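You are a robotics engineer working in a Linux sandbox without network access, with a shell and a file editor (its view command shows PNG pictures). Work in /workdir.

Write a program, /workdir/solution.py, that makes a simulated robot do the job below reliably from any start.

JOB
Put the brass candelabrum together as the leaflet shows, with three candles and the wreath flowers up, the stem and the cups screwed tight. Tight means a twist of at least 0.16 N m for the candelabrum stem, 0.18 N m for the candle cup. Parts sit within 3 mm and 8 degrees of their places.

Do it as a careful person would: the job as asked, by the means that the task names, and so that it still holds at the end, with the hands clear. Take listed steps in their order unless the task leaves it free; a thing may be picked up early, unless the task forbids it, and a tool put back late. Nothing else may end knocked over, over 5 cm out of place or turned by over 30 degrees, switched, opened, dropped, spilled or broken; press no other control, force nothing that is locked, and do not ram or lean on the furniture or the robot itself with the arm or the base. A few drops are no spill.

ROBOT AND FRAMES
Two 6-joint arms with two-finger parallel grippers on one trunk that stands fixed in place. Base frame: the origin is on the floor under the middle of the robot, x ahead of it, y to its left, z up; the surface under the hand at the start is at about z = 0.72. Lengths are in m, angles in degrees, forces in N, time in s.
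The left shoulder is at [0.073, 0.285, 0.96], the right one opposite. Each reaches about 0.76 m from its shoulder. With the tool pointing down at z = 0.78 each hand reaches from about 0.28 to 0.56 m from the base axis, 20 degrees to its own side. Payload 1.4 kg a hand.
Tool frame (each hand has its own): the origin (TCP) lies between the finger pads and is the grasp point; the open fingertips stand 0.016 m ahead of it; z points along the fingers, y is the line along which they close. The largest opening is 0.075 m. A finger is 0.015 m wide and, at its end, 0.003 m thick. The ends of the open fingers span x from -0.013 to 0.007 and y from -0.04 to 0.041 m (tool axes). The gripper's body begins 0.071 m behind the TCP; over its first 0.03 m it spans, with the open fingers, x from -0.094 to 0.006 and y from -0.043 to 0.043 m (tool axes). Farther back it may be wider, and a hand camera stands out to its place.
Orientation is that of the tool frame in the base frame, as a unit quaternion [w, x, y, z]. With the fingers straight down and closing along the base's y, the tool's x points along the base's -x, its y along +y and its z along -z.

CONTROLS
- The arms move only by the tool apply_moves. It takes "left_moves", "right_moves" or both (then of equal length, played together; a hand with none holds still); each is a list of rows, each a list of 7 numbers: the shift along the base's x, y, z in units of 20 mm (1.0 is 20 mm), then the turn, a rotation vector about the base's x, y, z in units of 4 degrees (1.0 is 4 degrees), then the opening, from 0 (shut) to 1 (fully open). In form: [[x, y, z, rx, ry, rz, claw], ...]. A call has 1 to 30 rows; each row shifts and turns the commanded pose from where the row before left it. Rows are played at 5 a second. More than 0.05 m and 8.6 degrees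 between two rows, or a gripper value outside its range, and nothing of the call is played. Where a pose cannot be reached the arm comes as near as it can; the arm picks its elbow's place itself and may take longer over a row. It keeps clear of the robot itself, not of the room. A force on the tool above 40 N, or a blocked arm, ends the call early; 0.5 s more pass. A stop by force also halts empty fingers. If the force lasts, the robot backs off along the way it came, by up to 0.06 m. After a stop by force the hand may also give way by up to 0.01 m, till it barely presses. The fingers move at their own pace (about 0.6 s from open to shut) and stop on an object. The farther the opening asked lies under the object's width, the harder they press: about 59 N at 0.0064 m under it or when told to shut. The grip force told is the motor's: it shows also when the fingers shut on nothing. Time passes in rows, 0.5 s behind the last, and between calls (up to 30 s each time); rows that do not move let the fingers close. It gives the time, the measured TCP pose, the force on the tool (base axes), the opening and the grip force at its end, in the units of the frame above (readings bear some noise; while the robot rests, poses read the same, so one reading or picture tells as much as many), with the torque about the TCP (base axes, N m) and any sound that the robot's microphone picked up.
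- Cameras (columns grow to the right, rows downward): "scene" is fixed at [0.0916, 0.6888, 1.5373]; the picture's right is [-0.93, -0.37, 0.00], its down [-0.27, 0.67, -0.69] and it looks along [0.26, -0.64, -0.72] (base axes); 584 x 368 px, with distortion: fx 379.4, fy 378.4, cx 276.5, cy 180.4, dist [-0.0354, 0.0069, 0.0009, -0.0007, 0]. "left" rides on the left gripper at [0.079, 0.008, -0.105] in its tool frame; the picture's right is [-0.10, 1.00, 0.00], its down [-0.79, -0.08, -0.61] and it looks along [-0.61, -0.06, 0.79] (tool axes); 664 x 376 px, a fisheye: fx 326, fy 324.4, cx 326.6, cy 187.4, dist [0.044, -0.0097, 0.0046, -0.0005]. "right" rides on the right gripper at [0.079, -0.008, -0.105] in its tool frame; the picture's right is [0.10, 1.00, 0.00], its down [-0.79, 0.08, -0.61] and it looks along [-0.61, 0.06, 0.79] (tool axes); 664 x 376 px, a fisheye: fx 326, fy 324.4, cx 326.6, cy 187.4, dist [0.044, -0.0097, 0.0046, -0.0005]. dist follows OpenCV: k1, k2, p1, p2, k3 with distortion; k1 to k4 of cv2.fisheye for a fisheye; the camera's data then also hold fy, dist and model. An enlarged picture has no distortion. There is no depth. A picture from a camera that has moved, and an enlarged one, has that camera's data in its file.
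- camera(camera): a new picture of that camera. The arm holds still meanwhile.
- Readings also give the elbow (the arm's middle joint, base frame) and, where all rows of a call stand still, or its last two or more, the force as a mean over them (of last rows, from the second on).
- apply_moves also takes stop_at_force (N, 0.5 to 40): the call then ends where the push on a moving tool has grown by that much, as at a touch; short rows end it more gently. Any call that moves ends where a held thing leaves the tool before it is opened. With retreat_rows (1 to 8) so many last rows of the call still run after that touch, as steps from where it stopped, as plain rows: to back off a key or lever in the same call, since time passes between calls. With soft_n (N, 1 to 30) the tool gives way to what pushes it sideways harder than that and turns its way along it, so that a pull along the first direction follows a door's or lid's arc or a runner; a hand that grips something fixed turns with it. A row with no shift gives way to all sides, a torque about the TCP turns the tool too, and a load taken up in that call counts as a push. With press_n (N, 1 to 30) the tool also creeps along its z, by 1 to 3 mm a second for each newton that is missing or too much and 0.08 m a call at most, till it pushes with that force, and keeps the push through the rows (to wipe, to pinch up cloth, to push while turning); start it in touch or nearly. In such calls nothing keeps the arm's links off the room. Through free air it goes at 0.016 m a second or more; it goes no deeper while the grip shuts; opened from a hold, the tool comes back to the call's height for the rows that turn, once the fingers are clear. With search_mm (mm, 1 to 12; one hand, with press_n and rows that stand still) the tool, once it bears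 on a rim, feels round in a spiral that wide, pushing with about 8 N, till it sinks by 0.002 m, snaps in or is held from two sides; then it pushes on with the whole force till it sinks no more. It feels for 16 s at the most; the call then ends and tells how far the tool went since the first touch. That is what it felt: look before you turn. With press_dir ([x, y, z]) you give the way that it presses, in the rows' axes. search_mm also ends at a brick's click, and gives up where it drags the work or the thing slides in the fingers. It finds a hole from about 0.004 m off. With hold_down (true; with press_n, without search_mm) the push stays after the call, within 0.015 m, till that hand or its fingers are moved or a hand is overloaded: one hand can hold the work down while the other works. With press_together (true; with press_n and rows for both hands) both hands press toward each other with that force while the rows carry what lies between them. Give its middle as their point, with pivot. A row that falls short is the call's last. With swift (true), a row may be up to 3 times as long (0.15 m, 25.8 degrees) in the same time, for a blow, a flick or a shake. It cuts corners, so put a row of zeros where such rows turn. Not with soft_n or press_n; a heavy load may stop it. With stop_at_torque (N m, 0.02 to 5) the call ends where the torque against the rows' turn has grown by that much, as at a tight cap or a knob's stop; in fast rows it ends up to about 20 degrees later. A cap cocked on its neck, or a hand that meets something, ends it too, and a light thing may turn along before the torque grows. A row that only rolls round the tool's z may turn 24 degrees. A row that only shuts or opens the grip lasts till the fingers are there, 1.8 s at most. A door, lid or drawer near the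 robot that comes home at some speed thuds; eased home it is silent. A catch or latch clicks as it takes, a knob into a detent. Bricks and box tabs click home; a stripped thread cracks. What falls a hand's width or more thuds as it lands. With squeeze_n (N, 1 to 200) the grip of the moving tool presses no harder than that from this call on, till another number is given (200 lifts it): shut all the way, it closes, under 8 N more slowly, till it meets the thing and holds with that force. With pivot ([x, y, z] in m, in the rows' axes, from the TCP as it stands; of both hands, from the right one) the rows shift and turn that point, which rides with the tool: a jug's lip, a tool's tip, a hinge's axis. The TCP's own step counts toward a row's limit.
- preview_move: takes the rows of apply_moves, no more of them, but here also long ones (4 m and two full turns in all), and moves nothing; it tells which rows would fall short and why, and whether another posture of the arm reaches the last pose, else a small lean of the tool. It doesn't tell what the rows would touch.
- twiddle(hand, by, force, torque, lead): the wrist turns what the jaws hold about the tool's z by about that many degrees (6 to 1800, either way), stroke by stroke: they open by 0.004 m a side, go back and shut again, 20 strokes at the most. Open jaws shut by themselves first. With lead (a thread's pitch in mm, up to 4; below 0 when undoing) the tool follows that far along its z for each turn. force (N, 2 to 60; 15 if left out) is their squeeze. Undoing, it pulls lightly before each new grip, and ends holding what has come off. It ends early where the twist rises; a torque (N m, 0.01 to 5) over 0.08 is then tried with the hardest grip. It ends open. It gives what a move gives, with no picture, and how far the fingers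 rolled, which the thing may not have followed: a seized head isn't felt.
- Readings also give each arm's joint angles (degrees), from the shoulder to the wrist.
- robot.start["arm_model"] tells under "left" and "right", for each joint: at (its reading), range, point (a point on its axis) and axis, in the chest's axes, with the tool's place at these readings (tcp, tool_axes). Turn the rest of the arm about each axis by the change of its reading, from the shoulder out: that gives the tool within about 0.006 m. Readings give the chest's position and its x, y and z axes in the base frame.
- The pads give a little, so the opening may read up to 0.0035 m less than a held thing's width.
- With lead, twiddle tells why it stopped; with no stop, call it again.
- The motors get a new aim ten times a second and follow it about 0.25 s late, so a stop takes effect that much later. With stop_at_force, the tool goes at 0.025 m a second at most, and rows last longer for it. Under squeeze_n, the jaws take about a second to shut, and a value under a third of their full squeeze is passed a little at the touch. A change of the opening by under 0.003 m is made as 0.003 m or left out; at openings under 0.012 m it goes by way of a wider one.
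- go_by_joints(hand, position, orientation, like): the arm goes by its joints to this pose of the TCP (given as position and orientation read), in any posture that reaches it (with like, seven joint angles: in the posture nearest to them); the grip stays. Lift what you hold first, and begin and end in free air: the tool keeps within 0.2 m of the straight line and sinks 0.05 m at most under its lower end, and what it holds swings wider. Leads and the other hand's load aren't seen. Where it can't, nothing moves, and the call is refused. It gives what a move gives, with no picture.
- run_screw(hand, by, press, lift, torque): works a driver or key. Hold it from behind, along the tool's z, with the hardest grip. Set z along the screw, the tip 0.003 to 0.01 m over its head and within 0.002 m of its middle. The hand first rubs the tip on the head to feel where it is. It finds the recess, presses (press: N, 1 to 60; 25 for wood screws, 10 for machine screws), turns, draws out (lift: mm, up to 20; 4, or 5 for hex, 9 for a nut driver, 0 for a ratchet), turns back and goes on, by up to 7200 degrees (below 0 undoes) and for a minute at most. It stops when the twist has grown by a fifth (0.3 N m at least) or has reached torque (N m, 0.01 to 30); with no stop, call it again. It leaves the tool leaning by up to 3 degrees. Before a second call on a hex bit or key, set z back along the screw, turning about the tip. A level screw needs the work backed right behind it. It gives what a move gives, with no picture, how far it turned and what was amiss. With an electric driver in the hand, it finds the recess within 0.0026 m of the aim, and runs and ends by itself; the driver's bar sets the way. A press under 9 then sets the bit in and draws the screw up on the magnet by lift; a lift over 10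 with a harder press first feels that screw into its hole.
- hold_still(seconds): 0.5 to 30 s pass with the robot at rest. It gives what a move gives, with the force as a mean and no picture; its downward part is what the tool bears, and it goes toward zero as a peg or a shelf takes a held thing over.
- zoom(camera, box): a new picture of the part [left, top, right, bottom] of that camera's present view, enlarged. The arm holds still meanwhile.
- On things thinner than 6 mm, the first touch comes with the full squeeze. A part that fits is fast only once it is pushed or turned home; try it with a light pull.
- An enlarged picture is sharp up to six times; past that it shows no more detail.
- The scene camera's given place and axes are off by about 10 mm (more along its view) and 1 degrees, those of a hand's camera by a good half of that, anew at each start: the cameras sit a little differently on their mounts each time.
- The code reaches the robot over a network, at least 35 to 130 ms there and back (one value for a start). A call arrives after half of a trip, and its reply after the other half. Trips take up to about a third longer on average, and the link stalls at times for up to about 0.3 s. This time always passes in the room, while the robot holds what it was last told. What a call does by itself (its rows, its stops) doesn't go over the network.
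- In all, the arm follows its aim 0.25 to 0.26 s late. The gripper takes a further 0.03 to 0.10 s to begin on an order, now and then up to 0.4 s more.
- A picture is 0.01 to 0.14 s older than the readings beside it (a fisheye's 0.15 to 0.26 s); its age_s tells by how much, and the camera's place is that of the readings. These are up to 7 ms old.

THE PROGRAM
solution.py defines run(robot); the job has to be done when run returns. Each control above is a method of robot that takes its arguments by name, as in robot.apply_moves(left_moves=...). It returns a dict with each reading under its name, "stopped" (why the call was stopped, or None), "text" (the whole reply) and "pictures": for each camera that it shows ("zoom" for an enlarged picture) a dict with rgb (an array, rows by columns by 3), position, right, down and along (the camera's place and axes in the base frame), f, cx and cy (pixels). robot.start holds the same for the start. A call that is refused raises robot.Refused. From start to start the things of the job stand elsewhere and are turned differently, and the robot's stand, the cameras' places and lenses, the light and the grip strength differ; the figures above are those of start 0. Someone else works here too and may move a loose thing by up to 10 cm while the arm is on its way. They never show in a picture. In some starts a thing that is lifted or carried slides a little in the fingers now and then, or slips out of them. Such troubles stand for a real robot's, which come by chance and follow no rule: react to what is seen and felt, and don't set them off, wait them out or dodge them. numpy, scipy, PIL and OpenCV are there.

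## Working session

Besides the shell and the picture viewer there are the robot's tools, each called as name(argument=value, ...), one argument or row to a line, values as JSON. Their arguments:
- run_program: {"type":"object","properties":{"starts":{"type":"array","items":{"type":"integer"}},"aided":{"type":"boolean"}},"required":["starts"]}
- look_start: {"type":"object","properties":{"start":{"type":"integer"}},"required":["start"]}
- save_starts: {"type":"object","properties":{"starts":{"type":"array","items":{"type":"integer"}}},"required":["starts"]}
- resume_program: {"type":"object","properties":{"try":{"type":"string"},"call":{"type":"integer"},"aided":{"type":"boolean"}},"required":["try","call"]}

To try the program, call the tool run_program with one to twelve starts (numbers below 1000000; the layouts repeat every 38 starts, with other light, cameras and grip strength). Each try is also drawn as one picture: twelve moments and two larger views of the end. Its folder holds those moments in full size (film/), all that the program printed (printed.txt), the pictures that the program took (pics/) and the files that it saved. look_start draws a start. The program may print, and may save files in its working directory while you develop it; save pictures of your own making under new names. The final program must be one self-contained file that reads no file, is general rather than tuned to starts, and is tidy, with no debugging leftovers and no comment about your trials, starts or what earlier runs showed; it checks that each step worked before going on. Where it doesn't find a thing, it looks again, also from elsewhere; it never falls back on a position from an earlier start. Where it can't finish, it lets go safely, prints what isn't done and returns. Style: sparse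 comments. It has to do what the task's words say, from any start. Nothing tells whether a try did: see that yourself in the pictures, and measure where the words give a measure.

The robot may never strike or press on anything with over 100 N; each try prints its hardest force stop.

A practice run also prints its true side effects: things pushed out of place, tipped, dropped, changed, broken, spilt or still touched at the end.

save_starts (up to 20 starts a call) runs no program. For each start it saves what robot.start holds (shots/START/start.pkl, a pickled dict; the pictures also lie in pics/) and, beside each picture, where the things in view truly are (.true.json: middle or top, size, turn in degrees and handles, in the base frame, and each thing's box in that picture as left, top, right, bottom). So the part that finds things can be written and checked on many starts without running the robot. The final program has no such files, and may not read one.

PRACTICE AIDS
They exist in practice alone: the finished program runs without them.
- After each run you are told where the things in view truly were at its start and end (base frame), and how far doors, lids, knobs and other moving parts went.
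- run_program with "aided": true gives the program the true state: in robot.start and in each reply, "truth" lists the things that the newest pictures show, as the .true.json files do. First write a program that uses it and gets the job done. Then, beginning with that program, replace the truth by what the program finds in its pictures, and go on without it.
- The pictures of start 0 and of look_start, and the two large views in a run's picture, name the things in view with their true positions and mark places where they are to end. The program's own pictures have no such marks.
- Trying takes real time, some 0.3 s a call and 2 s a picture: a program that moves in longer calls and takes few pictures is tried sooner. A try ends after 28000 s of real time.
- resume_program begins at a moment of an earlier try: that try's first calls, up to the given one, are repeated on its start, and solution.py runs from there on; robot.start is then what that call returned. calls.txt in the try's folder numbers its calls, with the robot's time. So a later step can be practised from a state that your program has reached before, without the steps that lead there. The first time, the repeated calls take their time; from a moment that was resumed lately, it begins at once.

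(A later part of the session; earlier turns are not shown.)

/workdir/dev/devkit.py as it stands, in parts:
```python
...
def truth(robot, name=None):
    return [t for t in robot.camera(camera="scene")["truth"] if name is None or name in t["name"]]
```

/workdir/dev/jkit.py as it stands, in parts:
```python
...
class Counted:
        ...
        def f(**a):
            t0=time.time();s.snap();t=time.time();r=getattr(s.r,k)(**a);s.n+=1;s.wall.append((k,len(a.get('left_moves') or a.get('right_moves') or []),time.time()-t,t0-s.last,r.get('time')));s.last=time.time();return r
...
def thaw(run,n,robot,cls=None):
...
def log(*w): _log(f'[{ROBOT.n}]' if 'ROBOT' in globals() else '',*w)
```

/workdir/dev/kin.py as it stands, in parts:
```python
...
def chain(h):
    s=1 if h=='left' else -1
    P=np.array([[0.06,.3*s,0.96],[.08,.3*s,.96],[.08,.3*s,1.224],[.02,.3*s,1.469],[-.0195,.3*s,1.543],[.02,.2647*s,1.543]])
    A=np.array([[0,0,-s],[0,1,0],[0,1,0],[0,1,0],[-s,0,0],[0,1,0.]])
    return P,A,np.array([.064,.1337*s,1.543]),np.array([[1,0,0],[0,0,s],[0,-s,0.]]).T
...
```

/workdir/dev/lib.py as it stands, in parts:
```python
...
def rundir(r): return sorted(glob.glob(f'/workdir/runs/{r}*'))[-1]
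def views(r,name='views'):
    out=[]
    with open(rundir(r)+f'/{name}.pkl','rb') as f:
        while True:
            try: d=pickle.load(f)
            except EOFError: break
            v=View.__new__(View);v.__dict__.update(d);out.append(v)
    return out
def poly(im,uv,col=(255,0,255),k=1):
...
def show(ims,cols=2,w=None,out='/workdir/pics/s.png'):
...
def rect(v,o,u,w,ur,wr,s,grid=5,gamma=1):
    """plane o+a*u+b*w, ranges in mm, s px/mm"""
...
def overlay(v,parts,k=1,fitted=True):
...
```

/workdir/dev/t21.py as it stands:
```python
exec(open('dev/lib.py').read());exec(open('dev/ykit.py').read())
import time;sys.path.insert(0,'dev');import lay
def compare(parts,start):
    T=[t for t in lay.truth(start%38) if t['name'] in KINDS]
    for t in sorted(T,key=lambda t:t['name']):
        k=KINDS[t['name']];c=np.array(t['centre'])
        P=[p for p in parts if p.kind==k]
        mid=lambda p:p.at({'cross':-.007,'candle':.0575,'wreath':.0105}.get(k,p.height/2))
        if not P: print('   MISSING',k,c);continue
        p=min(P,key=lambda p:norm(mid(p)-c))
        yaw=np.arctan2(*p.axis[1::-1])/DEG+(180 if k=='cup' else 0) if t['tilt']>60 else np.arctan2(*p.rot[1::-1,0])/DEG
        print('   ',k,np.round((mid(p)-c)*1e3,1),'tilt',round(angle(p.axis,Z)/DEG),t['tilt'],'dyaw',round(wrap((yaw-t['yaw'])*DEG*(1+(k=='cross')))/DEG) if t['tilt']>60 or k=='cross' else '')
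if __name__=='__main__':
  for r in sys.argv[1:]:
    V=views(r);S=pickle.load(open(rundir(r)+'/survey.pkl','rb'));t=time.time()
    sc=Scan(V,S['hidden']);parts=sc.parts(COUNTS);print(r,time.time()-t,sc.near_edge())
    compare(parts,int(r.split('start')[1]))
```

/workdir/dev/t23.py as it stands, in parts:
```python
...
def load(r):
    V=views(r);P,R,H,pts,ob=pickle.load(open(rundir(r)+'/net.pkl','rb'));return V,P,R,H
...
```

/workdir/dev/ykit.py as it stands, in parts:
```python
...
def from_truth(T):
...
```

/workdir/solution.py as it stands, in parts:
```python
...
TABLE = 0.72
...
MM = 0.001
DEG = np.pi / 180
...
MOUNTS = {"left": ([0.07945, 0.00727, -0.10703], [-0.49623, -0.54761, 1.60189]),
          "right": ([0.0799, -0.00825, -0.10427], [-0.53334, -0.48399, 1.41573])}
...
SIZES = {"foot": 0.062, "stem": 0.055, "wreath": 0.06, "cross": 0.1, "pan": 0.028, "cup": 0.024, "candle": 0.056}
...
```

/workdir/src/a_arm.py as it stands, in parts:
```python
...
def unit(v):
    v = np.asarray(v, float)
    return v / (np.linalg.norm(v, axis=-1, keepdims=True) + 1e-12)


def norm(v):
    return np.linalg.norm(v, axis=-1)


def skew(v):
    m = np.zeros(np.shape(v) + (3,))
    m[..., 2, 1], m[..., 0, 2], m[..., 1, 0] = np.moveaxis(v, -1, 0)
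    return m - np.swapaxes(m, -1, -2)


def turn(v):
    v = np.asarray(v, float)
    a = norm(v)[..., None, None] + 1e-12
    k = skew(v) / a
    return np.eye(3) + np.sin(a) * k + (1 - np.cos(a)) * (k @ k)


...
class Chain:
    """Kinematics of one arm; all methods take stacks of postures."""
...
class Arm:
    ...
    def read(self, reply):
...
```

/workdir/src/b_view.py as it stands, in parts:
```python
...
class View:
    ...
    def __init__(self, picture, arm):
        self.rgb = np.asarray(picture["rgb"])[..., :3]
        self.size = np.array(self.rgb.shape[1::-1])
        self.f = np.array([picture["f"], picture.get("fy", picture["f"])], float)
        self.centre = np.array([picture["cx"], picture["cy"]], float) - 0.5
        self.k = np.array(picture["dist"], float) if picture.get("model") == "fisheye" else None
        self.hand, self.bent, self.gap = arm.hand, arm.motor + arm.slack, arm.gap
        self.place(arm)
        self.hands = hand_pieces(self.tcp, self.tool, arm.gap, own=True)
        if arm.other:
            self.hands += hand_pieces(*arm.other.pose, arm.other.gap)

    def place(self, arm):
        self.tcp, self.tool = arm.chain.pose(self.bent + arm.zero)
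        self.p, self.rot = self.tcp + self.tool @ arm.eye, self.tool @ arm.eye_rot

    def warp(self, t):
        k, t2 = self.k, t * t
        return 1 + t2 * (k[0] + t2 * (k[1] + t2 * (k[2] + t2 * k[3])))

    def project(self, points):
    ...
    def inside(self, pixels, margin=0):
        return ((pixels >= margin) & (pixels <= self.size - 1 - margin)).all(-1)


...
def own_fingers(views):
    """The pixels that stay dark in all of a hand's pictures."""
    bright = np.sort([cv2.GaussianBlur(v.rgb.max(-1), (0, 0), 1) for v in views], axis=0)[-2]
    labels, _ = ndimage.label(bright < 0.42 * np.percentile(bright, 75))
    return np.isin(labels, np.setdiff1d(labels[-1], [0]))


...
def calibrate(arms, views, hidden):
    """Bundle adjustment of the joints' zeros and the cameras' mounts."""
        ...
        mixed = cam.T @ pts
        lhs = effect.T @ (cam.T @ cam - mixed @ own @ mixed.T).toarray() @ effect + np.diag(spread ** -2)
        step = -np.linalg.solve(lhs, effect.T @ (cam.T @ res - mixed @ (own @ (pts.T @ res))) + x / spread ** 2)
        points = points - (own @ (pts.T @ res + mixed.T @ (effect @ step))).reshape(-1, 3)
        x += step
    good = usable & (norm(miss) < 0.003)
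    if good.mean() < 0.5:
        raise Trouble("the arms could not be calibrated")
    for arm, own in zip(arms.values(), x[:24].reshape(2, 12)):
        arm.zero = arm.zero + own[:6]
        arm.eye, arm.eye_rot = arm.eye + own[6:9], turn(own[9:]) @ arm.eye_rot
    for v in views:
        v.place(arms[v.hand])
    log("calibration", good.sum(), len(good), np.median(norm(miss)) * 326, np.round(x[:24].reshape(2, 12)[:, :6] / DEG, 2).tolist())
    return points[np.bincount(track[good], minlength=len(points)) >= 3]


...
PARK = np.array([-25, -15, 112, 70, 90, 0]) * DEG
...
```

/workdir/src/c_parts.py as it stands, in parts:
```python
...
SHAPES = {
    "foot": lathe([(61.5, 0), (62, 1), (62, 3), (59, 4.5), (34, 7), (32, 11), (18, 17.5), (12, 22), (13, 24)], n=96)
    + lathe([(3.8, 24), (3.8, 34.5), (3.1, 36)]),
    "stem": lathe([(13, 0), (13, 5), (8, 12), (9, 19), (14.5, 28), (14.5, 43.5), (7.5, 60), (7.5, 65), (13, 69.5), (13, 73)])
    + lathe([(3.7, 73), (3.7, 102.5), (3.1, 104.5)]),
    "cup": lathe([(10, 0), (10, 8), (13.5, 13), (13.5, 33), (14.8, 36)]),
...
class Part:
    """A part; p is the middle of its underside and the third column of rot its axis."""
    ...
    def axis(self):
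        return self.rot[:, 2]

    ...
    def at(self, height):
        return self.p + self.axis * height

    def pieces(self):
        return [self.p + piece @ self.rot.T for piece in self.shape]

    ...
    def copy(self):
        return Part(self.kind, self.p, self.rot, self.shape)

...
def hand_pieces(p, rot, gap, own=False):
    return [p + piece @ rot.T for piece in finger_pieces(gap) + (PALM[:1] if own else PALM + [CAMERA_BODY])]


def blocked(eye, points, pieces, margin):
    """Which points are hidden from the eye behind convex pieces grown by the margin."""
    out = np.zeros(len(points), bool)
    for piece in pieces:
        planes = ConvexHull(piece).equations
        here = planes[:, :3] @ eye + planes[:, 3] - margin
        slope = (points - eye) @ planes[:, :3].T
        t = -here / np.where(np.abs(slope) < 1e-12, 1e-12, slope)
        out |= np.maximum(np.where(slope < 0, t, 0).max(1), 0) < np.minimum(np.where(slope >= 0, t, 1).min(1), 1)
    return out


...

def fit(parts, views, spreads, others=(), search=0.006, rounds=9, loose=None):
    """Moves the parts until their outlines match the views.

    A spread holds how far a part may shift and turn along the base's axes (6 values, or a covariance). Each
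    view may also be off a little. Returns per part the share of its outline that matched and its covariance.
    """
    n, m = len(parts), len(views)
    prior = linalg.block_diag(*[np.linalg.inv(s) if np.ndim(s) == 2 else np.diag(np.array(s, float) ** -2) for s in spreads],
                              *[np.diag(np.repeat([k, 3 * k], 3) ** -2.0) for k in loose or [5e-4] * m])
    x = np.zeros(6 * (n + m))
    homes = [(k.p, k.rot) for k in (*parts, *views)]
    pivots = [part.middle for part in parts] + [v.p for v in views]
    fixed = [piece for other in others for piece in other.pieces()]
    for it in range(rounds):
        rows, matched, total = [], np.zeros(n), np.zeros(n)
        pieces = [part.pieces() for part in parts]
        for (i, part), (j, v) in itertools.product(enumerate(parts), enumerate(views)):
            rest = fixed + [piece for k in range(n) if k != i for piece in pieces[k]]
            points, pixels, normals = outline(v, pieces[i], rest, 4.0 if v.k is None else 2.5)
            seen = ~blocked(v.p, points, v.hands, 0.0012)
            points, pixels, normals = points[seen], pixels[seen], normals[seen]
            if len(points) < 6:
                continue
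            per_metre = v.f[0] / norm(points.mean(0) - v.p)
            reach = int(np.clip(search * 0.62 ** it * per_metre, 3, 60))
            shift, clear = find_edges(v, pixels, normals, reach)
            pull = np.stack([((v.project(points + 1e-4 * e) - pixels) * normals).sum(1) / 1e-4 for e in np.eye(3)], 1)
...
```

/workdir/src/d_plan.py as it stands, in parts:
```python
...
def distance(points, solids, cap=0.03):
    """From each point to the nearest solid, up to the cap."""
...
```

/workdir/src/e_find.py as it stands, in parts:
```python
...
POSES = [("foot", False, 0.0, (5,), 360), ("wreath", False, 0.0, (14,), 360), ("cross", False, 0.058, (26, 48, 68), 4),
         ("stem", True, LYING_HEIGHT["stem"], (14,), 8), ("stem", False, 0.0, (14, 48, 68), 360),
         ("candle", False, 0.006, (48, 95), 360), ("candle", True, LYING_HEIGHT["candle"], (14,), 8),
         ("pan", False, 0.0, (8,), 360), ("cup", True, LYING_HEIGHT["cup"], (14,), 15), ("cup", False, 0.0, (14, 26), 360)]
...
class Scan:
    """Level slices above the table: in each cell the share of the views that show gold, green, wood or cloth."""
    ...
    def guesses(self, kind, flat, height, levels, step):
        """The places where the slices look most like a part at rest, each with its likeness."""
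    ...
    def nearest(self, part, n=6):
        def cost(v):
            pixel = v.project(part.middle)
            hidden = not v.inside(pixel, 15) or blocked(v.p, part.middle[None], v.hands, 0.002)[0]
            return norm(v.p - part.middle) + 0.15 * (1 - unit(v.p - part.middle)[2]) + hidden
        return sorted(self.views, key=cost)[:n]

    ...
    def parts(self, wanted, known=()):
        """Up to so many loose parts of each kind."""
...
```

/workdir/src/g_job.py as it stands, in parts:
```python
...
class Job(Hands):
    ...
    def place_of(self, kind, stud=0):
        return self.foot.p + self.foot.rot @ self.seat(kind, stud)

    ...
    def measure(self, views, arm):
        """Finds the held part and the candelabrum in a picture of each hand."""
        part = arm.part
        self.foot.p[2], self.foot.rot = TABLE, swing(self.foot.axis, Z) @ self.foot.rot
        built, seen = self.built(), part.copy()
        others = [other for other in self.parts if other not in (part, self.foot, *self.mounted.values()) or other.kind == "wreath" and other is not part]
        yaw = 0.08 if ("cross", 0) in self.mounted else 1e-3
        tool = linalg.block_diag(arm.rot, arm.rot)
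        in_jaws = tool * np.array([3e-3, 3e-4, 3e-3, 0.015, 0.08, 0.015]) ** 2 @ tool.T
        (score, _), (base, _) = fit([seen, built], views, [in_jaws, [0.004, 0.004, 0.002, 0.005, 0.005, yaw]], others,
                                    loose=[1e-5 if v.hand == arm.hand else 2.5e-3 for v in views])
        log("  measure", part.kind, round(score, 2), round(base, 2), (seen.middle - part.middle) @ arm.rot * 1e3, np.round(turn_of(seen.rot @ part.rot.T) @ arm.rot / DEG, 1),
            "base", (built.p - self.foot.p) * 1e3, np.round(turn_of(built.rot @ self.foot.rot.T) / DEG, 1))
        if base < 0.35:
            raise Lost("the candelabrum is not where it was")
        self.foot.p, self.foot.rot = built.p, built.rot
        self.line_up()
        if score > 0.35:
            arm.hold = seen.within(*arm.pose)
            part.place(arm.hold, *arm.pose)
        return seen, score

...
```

```bash
cd /workdir && python3 - <<'E'
def sub(p,a,b,n=1):
    s=open(p).read();assert s.count(a)>=1,(p,a);open(p,'w').write(s.replace(a,b))
B,C,F='src/b_view.py','src/c_parts.py','src/e_find.py'
sub(B,'''        self.hands = hand_pieces(self.tcp, self.tool, arm.gap, own=True)
        if arm.other:
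            self.hands += hand_pieces(*arm.other.pose, arm.other.gap)

    def place(self, arm):
        self.tcp, self.tool = arm.chain.pose(self.bent + arm.zero)
        self.p, self.rot = self.tcp + self.tool @ arm.eye, self.tool @ arm.eye_rot
''','''
    def place(self, arm):
        self.tcp, self.tool = arm.chain.pose(self.bent + arm.zero)
        self.p, self.rot = self.tcp + self.tool @ arm.eye, self.tool @ arm.eye_rot
        hands = hand_pieces(self.tcp, self.tool, self.gap, own=True) + hand_pieces(*arm.other.pose, arm.other.gap)
        self.hands = [ConvexHull(piece).equations for piece in hands]
''')
sub(C,'''def blocked(eye, points, pieces, margin):
    """Which points are hidden from the eye behind convex pieces grown by the margin."""
    out = np.zeros(len(points), bool)
    for piece in pieces:
        planes = ConvexHull(piece).equations
''','''def blocked(eye, points, hulls, margin):
    """Which points are hidden from the eye behind convex hulls grown by the margin."""
    out = np.zeros(len(points), bool)
    for planes in hulls:
''')
sub(B,'''    for arm, own in zip(arms.values(), x[:24].reshape(2, 12)):
        arm.zero = arm.zero + own[:6]
        arm.eye, arm.eye_rot = arm.eye + own[6:9], turn(own[9:]) @ arm.eye_rot
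    for v in views:
        v.place(arms[v.hand])
    log("calibration", good.sum(), len(good), np.median(norm(miss)) * 326, np.round(x[:24].reshape(2, 12)[:, :6] / DEG, 2).tolist())
    return points[np.bincount(track[good], minlength=len(points)) >= 3]
''','''    log("calibration", good.sum(), len(good), np.median(norm(miss)) * 326)
    correct(arms, views, x[:24])
    return effect[:, :24], np.linalg.inv(lhs)[:24, :24]


def correct(arms, views, x):
    for arm, own in zip(arms.values(), x.reshape(2, 12)):
        arm.zero = arm.zero + own[:6]
        arm.eye, arm.eye_rot = arm.eye + own[6:9], turn(own[9:]) @ arm.eye_rot
        log("  ", arm.hand, np.round(own[:6] / DEG, 2), np.round(own[6:9] / MM, 1), np.round(own[9:] / DEG, 2))
    for v in views:
        v.place(arms[v.hand])
''')
sub(C,'''    n, m = len(parts), len(views)
    prior = linalg.block_diag(*[np.linalg.inv(s) if np.ndim(s) == 2 else np.diag(np.array(s, float) ** -2) for s in spreads],
                              *[np.diag(np.repeat([k, 3 * k], 3) ** -2.0) for k in loose or [5e-4] * m])
''','''    n, m = len(parts), len(views)
    loose = leeway([5e-4] * m) if loose is None else loose
    prior = np.linalg.inv(linalg.block_diag(*[s if np.ndim(s) == 2 else np.diag(np.square(s)) for s in spreads], loose))
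''')
sub(C,'''def fit(parts''','''def leeway(shifts):
    """The covariance of the poses of views that may each be off by some distance."""
    return np.diag(np.outer(shifts, [1, 1, 1, 3, 3, 3]).ravel() ** 2)


def fit(parts''')
sub(C,'''            rest = fixed + [piece for k in range(n) if k != i for piece in pieces[k]]
''','''            if not v.inside(v.project(part.middle), -150) or norm(part.middle - v.p) > 0.6:
                continue
            rest = fixed + [piece for k in range(n) if k != i and norm(parts[k].p - part.p) < 0.2 for piece in pieces[k]]
''')
sub('src/g_job.py','loose=[1e-5 if v.hand == arm.hand else 2.5e-3 for v in views])','loose=leeway([1e-5 if v.hand == arm.hand else 2.5e-3 for v in views]))')
sub('dev/lib.py',"v.__dict__.update(d);out.append(v)","v.__dict__.update(d);out.append(v)\n            if hasattr(v,'hands') and v.hands[0].shape[1]==3: v.hands=[ConvexHull(k).equations for k in v.hands]")
open(F,'a').write('''

def recalibrate(arms, views, parts, effect, covariance):
    """Improves the calibration by the outlines of parts that rest at known heights."""
    doubt = effect @ covariance @ effect.T + leeway([4e-4] * len(views))
    spreads = []
    for part in parts:
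        flat = part.axis[2] < 0.5
        height = next(pose[2] for pose in POSES if pose[:2] == (part.kind, flat))
        spreads.append([0.01, 0.01, 0.02, 0.004, 0.004, 0.1 if flat or part.kind == "cross" else 1e-3])
''')
E
cat > dev/t28.py <<'E'
__name__='x'
exec(open('dev/t21.py').read())
class FA:
    def __init__(s,h,c): s.hand=h;s.chain=Chain(1 if h=='left' else -1);s.zero,s.eye,s.eye_rot=c;s.gap=.075
    @property
    def pose(s): return s.chain.pose(PARK)
def fresh(r):
    V=views(r);V=[v for v in V if v.tag=='survey'][:28];hid={h:own_fingers([v for v in V if v.hand==h]) for h in('left','right')}
    arms={h:FA(h,(np.zeros(6),np.array(MOUNTS[h][0]),turn(MOUNTS[h][1]))) for h in('left','right')};arms['left'].other,arms['right'].other=arms['right'],arms['left']
    for v in V: v.place(arms[v.hand])
    return V,hid,arms
if sys.argv[1]=='ba':
  for r in ['042_start%d'%k for k in (0,2,4,6,7,8)]:
    V,hid,arms=fresh(r);E_,C_=calibrate(arms,V,hid)
    s=np.sqrt(np.diag(C_)).reshape(2,12);print('  sigma',np.round(s[:,:6]/DEG,2).tolist(),np.round(s[:,6:9]*1e3,2).tolist())
    pickle.dump(({h:(a.zero,a.eye,a.eye_rot) for h,a in arms.items()},E_,C_),open(rundir(r)+'/ba.pkl','wb'))
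E
python3 dev/t28.py ba
```

```text
calibration 3762 4291 0.15436198690705144
   left [ 0.47 -0.26  0.   -1.34  2.73 -0.44] [-0.9  6.5 -1.9] [-0.04  0.16 -0.07]
   right [-0.04 -0.21 -0.01 -2.89 -2.89 -4.42] [ 1.  -1.6  5. ] [ 0.24 -0.17 -0.43]
  sigma [[0.06, 0.09, 0.13, 0.12, 0.03, 0.43], [0.07, 0.12, 0.16, 0.17, 0.05, 0.43]] [[0.26, 0.93, 0.45], [0.35, 0.96, 0.57]]
calibration 3248 3701 0.14305210031271268
   left [-1.62 -0.38  0.07  2.47 -4.01  1.48] [-11.5   0.8  15.4] [-0.59  0.01 -0.18]
   right [ 0.84 -0.96  0.83  0.68  1.79 -1.36] [-5.4  3.4 -0. ] [ 0.07 -0.09 -0.19]
  sigma [[0.06, 0.09, 0.13, 0.12, 0.03, 0.43], [0.06, 0.12, 0.15, 0.15, 0.05, 0.43]] [[0.25, 0.85, 0.46], [0.35, 0.91, 0.58]]
calibration 4122 4571 0.14632619221580448
   left [ 0.05 -0.23  0.77  1.08 -1.07  0.85] [ 0.9  1.2 -1.7] [-0.32  0.21 -0.11]
   right [-0.96 -0.03  0.39  2.5  -1.53  1.92] [ 6.9  5.8 -2.8] [-0.01  0.33  0.08]
  sigma [[0.06, 0.09, 0.12, 0.12, 0.03, 0.43], [0.06, 0.1, 0.16, 0.16, 0.04, 0.43]] [[0.24, 0.94, 0.44], [0.35, 0.99, 0.59]]
calibration 4617 5083 0.1496876240814225
   left [-0.02  0.23  0.03 -0.42  3.21 -3.44] [ 2.9  3.9 -4.7] [0.48 0.32 0.28]
   right [ 1.23  0.09 -0.04 -2.76 -0.11 -3.14] [-3.2  0.   6.9] [ 0.1   0.73 -0.32]
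  sigma [[0.06, 0.09, 0.13, 0.12, 0.03, 0.43], [0.06, 0.11, 0.15, 0.15, 0.04, 0.43]] [[0.26, 0.96, 0.46], [0.34, 0.92, 0.57]]
calibration 3739 4147 0.14479160527720633
   left [-2.48  0.06  0.52  3.5  -1.02 -2.91] [10.  -1.3 -6.8] [-0.47  0.    0.33]
   right [ 1.67 -0.17 -0.23 -0.73 -0.88  3.98] [ 3.6  5.1 -8.8] [0.29 0.36 0.31]
  sigma [[0.06, 0.1, 0.14, 0.12, 0.03, 0.43], [0.06, 0.1, 0.14, 0.13, 0.04, 0.43]] [[0.29, 1.01, 0.5], [0.29, 0.97, 0.49]]
calibration 3645 4048 0.15317061537343923
   left [-0.63 -0.2   0.56  2.23  0.23 -1.36] [ 8.1  3.4 -5.9] [-0.41 -0.33  0.09]
   right [ 0.65 -0.01 -0.34  1.85 -0.46 -0.15] [-8.8 -3.8  1.1] [0.03 0.04 0.06]
  sigma [[0.06, 0.1, 0.13, 0.12, 0.03, 0.43], [0.07, 0.13, 0.17, 0.15, 0.04, 0.43]] [[0.27, 0.99, 0.48], [0.39, 0.89, 0.59]]
```

```bash
cd /workdir && cat > dev/t29.py <<'E'
import sys;A=sys.argv[:];sys.argv=['','']
exec(open('dev/t28.py').read())
def true_parts(start):
    T=[t for t in lay.truth(start%38) if t['name'] in KINDS and not(t['name']=='drip pan' and (t['tilt']>0 or t['foot_top_z'][0]>.721)) and 'wreath' not in t['name']]
    P=from_truth(T)[0]
    for p in P:
        if p.axis[2]<.5: p.p[2]=TABLE+LYING_HEIGHT[p.kind]
        elif p.kind in('foot','pan'): p.p[2]=TABLE
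    return P
def rigid(a,b):
    c=a.mean(0);J=np.vstack([np.c_[np.eye(3),-skew(p-c),(p-c)[:,None]] for p in a]);x=np.linalg.lstsq(J,(b-a).ravel(),rcond=None)[0]
    return x,((b-a).ravel()-J@x).reshape(-1,3)
for r in ['042_start%d'%k for k in (0,2,4,6,7,8)]:
    V,hid,arms=fresh(r);cal,E_,C_=pickle.load(open(rundir(r)+'/ba.pkl','rb'))
    for h,a in arms.items(): a.zero,a.eye,a.eye_rot=cal[h]
    for v in V: v.place(arms[v.hand])
    T=true_parts(int(r[-1]));P=[p.copy() for p in T];t=time.time()
    sp=[[.02,.02,.01,.004,.004,.1 if p.axis[2]<.5 or p.kind=='cross' else 1e-3] for p in P]
    sc=Scan(V,hid);f=max(sc.guesses(*POSES[0]),key=lambda g:g[0])[1];d=f.p-[p for p in T if p.kind=='foot'][0].p
    for p in P: p.p=p.p+d
    res=fit(P,V,sp,search=.008,rounds=7,loose=E_@C_@E_.T+leeway([4e-4]*28))
    x,e=rigid(np.array([p.middle for p in T]),np.array([p.middle for p in P]))
    print(r,round(time.time()-t),'shift',np.round(x[:3]*1e3,1),'turn',np.round(x[3:6]/DEG,2),'scale',round(x[6]*100,2),'% resid',np.round(e.std(0)*1e3,1),np.round([k[0] for k in res],2))
    print('     ',[(p.kind,*np.round(k*1e3,1).tolist()) for p,k in zip(P,e)])
E
python3 dev/t29.py
```

```text
042_start0 6 shift [ 7.6  4.8 -0.2] turn [ 0.04 -0.26  0.56] scale 0.38 % resid [0.4 0.4 2. ] [0.87 0.66 0.64 0.77 0.65 0.78 0.84 0.77 0.88 0.86 0.79]
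      [('foot', -0.2, 0.1, -3.9), ('cross', 0.3, -0.9, 2.8), ('pan', -0.8, 0.3, 1.3), ('candle', 0.6, 0.1, 2.1), ('pan', -0.4, -0.8, -0.5), ('candle', 0.3, 0.4, 2.0), ('candle', 0.5, 0.5, 1.3), ('stem', 0.3, -0.1, -1.1), ('cup', 0.2, -0.0, -2.7), ('cup', -0.5, 0.1, -1.2), ('cup', -0.4, 0.2, -0.0)]
042_start2 6 shift [-8.8 -1.4  3.1] turn [-0.12 -0.22  0.42] scale 0.04 % resid [0.7 0.5 2.5] [0.88 0.66 0.67 0.76 0.74 0.81 0.87 0.83 0.88 0.87 0.86]
      [('foot', 0.0, -0.5, -1.0), ('cross', 0.5, -0.4, 3.3), ('pan', -0.2, -0.7, -3.1), ('candle', 0.5, 0.1, 3.2), ('pan', -1.5, 0.1, 0.8), ('candle', 0.7, 0.3, 3.1), ('candle', 1.1, 0.3, 2.6), ('stem', -0.7, -0.6, -1.5), ('cup', -0.4, 0.9, -2.2), ('cup', 0.1, 0.3, -1.9), ('cup', -0.1, 0.1, -3.2)]
042_start4 5 shift [-13.7  -2.    1.5] turn [-0.1  -0.24 -0.48] scale -0.08 % resid [0.8 0.5 2.2] [0.9  0.6  0.8  0.66 0.81 0.6  0.83 0.79 0.83 0.81 0.73]
      [('foot', -1.1, -0.6, -4.6), ('cross', 0.1, -0.2, 1.9), ('candle', 1.0, -0.1, 1.4), ('pan', -0.7, -0.0, -1.1), ('candle', 1.4, 0.4, 2.8), ('pan', -0.8, -0.2, -0.2), ('candle', 0.8, 0.6, 2.5), ('stem', -0.5, -0.9, -1.3), ('cup', -0.4, 0.3, -2.7), ('cup', -0.1, 0.1, 0.6), ('cup', 0.3, 0.7, 0.7)]
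042_start6 5 shift [ 4.3  9.6 -4.6] turn [-0.14 -0.04  1.09] scale 0.68 % resid [0.7 0.5 2.6] [0.86 0.65 0.82 0.59 0.79 0.71 0.78 0.86 0.85 0.83 0.91]
      [('foot', -1.0, 0.2, -2.9), ('cross', 1.1, -0.6, 3.8), ('candle', 0.5, -0.8, 2.9), ('pan', -0.7, -0.1, -0.3), ('candle', 0.3, -0.3, 3.0), ('pan', 0.1, 0.2, -1.3), ('candle', 0.4, 0.2, 2.9), ('stem', 0.1, -0.5, -2.3), ('cup', -0.5, 0.7, -0.6), ('cup', 1.0, 0.1, -1.1), ('cup', -1.3, 0.9, -4.0)]
042_start7 6 shift [-12.8  15.8  -0.9] turn [-0.11  1.05  0.79] scale -0.33 % resid [6.2 2.5 6.2] [0.9  0.68 0.69 0.76 0.68 0.16 0.67 0.14 0.83 0.16 0.15 0.12]
      [('foot', 2.8, 1.8, -0.3), ('cross', -5.8, 0.9, 2.1), ('pan', 8.8, -3.1, -0.3), ('candle', 8.4, 2.3, 6.7), ('pan', 4.3, -2.1, 0.6), ('candle', -3.6, -4.9, -9.4), ('pan', 8.4, 0.5, -0.3), ('candle', -1.3, 0.6, -11.6), ('stem', -1.2, 2.7, -1.1), ('cup', -9.6, 3.6, 13.5), ('cup', -4.0, -2.2, -1.7), ('cup', -7.2, -0.0, 2.0)]
042_start8 6 shift [-10.6   5.6   0.7] turn [-0.34 -0.12  0.65] scale 0.13 % resid [0.4 0.5 2.4] [0.84 0.67 0.54 0.79 0.74 0.56 0.8  0.86 0.83 0.91 0.88]
      [('foot', 0.1, 0.4, -0.7), ('cross', 0.7, -0.8, 3.5), ('pan', -0.6, -0.7, 0.8), ('candle', -0.1, -0.0, 2.7), ('candle', 0.0, 0.4, 3.5), ('pan', -0.3, -0.2, -2.7), ('candle', 1.0, 0.7, 1.9), ('stem', -0.3, -0.6, -2.0), ('cup', 0.1, 0.2, -1.7), ('cup', -0.4, 0.7, -3.1), ('cup', -0.3, -0.1, -2.1)]
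```

```bash
cd /workdir && cat > dev/t30.py <<'E'
import sys;sys.argv=['','']
exec(open('dev/t29.py').read().split("for r in")[0])
r='042_start4'
V,hid,arms=fresh(r);cal,E_,C_=pickle.load(open(rundir(r)+'/ba.pkl','rb'))
for h,a in arms.items(): a.zero,a.eye,a.eye_rot=cal[h]
for v in V: v.place(arms[v.hand])
T=true_parts(4);P=[p.copy() for p in T]
sp=[[.02,.02,.01,.004,.004,.1 if p.axis[2]<.5 or p.kind=='cross' else 1e-3] for p in P]
for p in P: p.p=p.p+[-.0137,-.002,0]
res=fit(P,V,sp,search=.008,rounds=9,loose=E_@C_@E_.T+leeway([4e-4]*28))
print([(p.kind,round((p.p-t.p)[2]*1e3,1),round(np.sqrt(c[2,2])*1e3,2)) for p,t,(s,c) in zip(P,T,res)])
sc=Scan(V,hid);ims=[]
for kind in('foot','cross','cup'):
    p=[p for p in P if p.kind==kind][0]
    for v in sc.nearest(p,8)[::2]:
        u=np.round(v.project(p.middle)).astype(int);h=int(SIZES[kind]*1.15*326/norm(v.p-p.middle));k=max(2,round(200/h))
        im=np.pad(overlay(v,[p],k),((200*k,)*2,(200*k,)*2,(0,0)));u=(u+200)*k
        ims.append(im[u[1]-h*k:u[1]+h*k,u[0]-h*k:u[0]+h*k])
show(ims,4,400)
E
python3 dev/t30.py
```

```text
[('foot', np.float64(-3.3), np.float64(0.54)), ('cross', np.float64(2.3), np.float64(0.57)), ('candle', np.float64(3.3), np.float64(0.59)), ('pan', np.float64(1.1), np.float64(0.65)), ('candle', np.float64(4.8), np.float64(0.69)), ('pan', np.float64(1.4), np.float64(0.63)), ('candle', np.float64(4.6), np.float64(0.63)), ('stem', np.float64(-0.7), np.float64(0.54)), ('cup', np.float64(-0.7), np.float64(0.6)), ('cup', np.float64(1.5), np.float64(0.6)), ('cup', np.float64(2.0), np.float64(0.61))]
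```

View /workdir/pics/s.png

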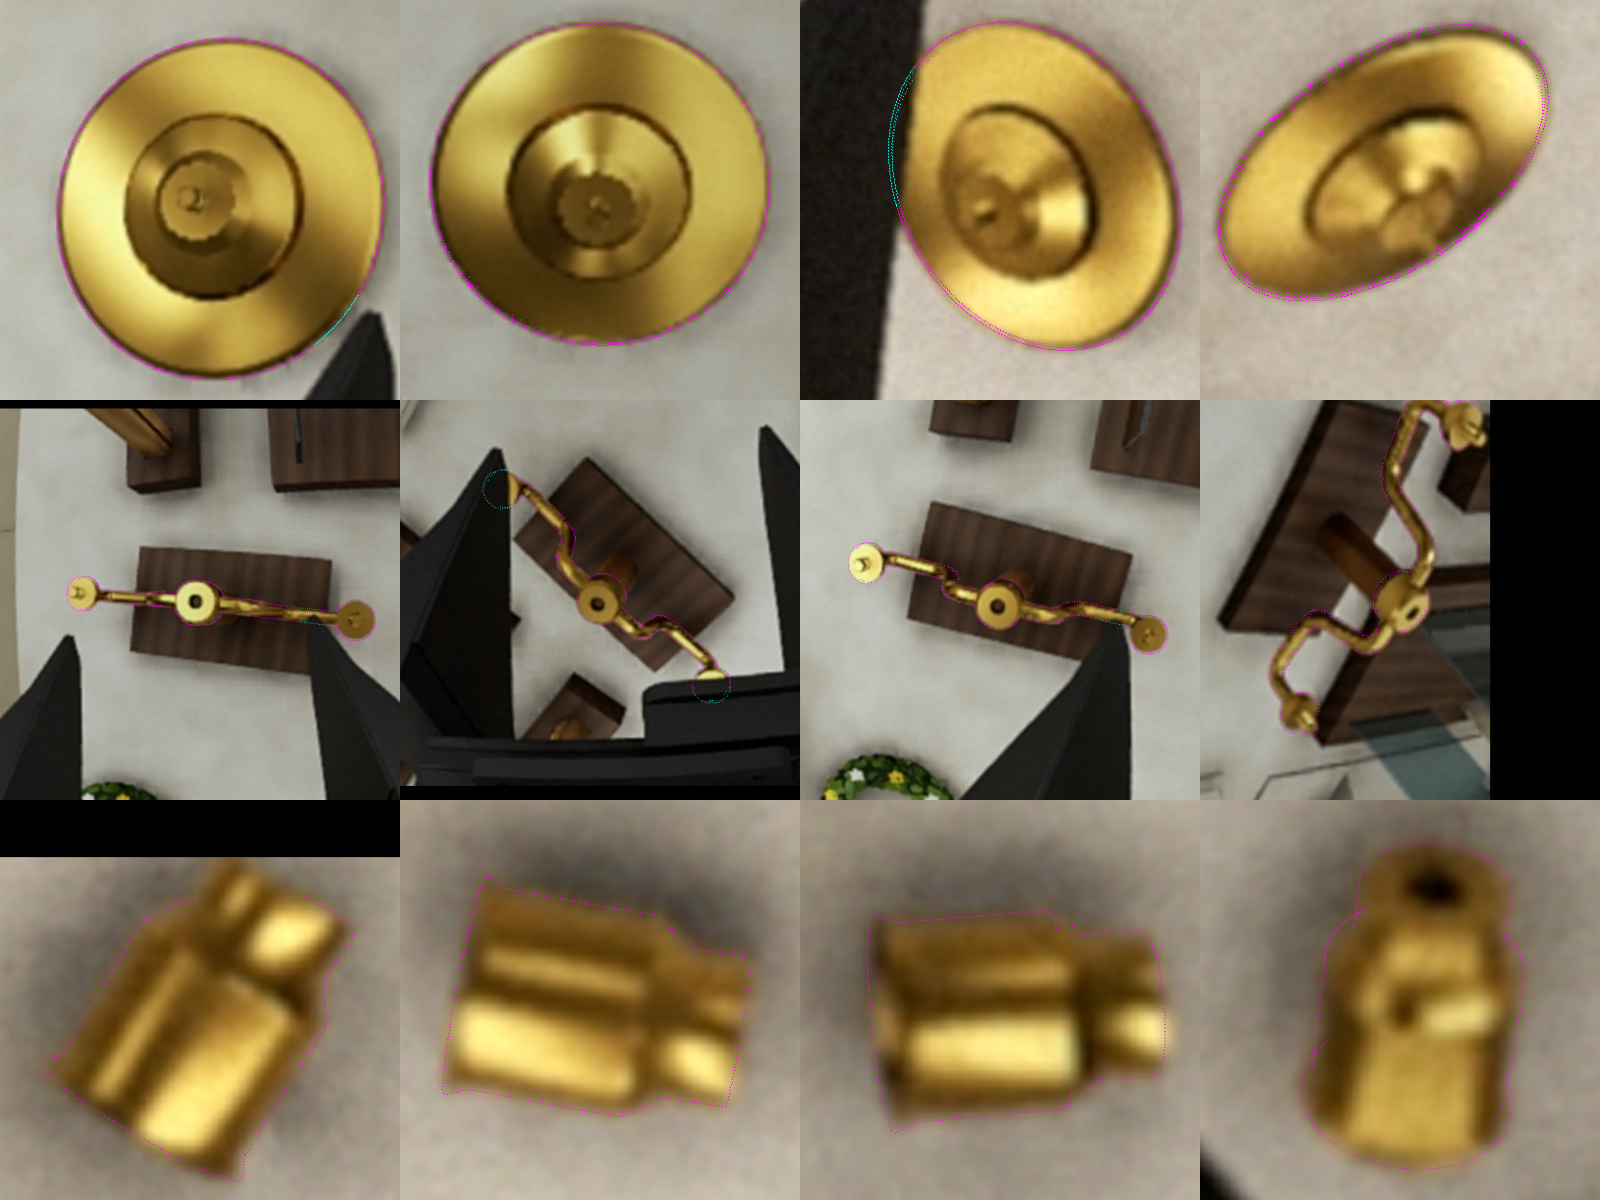

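```bash
cd /workdir && grep -h "TRUE" runs/04[347]_start1/log.txt | grep "cross\|candle \[\|stem\|wreath" | awk '{$1="";print}' | sort | uniq | head -20; grep -h "refine cross\|pick cross" runs/04*/log.txt
```

```text
 TRUE box wreath [0.325, -0.018, 0.736] yaw -170.0 tilt 0 [0.726, 0.747]
 TRUE cross arm [0.326, -0.016, 0.807] yaw -73.0 tilt 4 [0.769, 0.844]
 TRUE cross arm [0.326, -0.018, 0.806] yaw -50.0 tilt 0 [0.775, 0.837]
 TRUE cross arm [0.326, -0.018, 0.806] yaw -51.0 tilt 0 [0.775, 0.837]
 TRUE cross arm [0.326, -0.018, 0.806] yaw -52.0 tilt 0 [0.775, 0.837]
 TRUE table candle [0.272, 0.051, 0.887] yaw -17.0 tilt 0 [0.83, 0.945]
 TRUE table candle [0.272, 0.051, 0.888] yaw -17.0 tilt 0 [0.83, 0.945]
 TRUE table candle [0.326, -0.018, 0.912] yaw 61.0 tilt 0 [0.854, 0.969]
 TRUE table candle [0.38, -0.088, 0.887] yaw -130.0 tilt 0 [0.83, 0.945]
[131]   refine cross 0.74 [ 1.5904 -0.5749 -0.1487]
[133] pick cross left [ 0.9292 -1.1208 -0.2158] tilt 5.0 [0.0011 0.     0.013 ]
```

```bash
cd /workdir && cat > dev/t31.py <<'E'
exec(open('dev/lib.py').read())
V=views('047');print([(i,v.tag,v.hand[0]) for i,v in enumerate(V)][-20:])
W=[v for v in V if v.tag=='placed'][-3:]
show([v.rgb for v in W],3,500)
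E
python3 dev/t31.py
```

```text
[(10, 'insert', 'l'), (11, 'insert', 'r'), (12, 'down', 'l'), (13, 'down', 'r'), (14, 'placed', 'r'), (15, 'insert', 'l'), (16, 'insert', 'r'), (17, 'down', 'l'), (18, 'down', 'r'), (19, 'placed', 'l'), (20, 'insert', 'l'), (21, 'insert', 'r'), (22, 'down', 'l'), (23, 'down', 'r'), (24, 'placed', 'l'), (25, 'insert', 'l'), (26, 'insert', 'r'), (27, 'down', 'l'), (28, 'down', 'r'), (29, 'placed', 'l')]
```

View /workdir/pics/s.png

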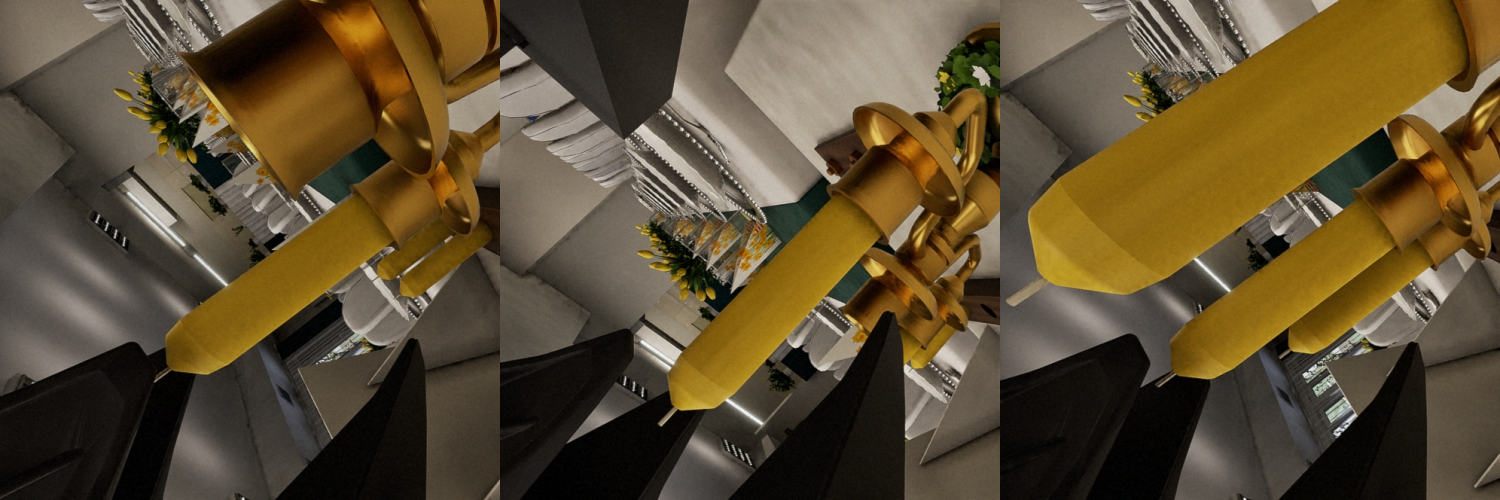

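```bash
cd /workdir && cat > dev/t31.py <<'E'
exec(open('dev/lib.py').read());exec(open('dev/jkit.py').read().split('def tell')[0])
V=views('047');job=thaw('047',None,None)
v=V[24];best=None
cups=[Part('cup',job.place_of('pan',s)+Z*.003) for s in(1,-1,0)]
c=min(cups,key=lambda c:norm(v.project(c.at(.07))-v.size/2)+1e3*(norm(c.p-v.p)<.1))
pan=Part('pan',c.p-Z*.003);b=Part('cup',c.p,np.eye(3),SHAPES['cup']+[p-Z*.003 for p in SHAPES['pan']]+[p+Z*.014 for p in SHAPES['candle'][:1]])
print(fit([b],[v],[[.003,.003,.003,.02,.02,1e-3]],loose=leeway([1e-5]))[0][0],b.p-c.p)
u=unit(np.cross(b.axis,v.p-b.p))
show([rect(v,b.at(.014),u,b.axis,(-30,30),(-25,130),6)],1)
E
python3 dev/t31.py
```

```text
0.5710059171597633 [ 0.0001 -0.0017 -0.0017]
```

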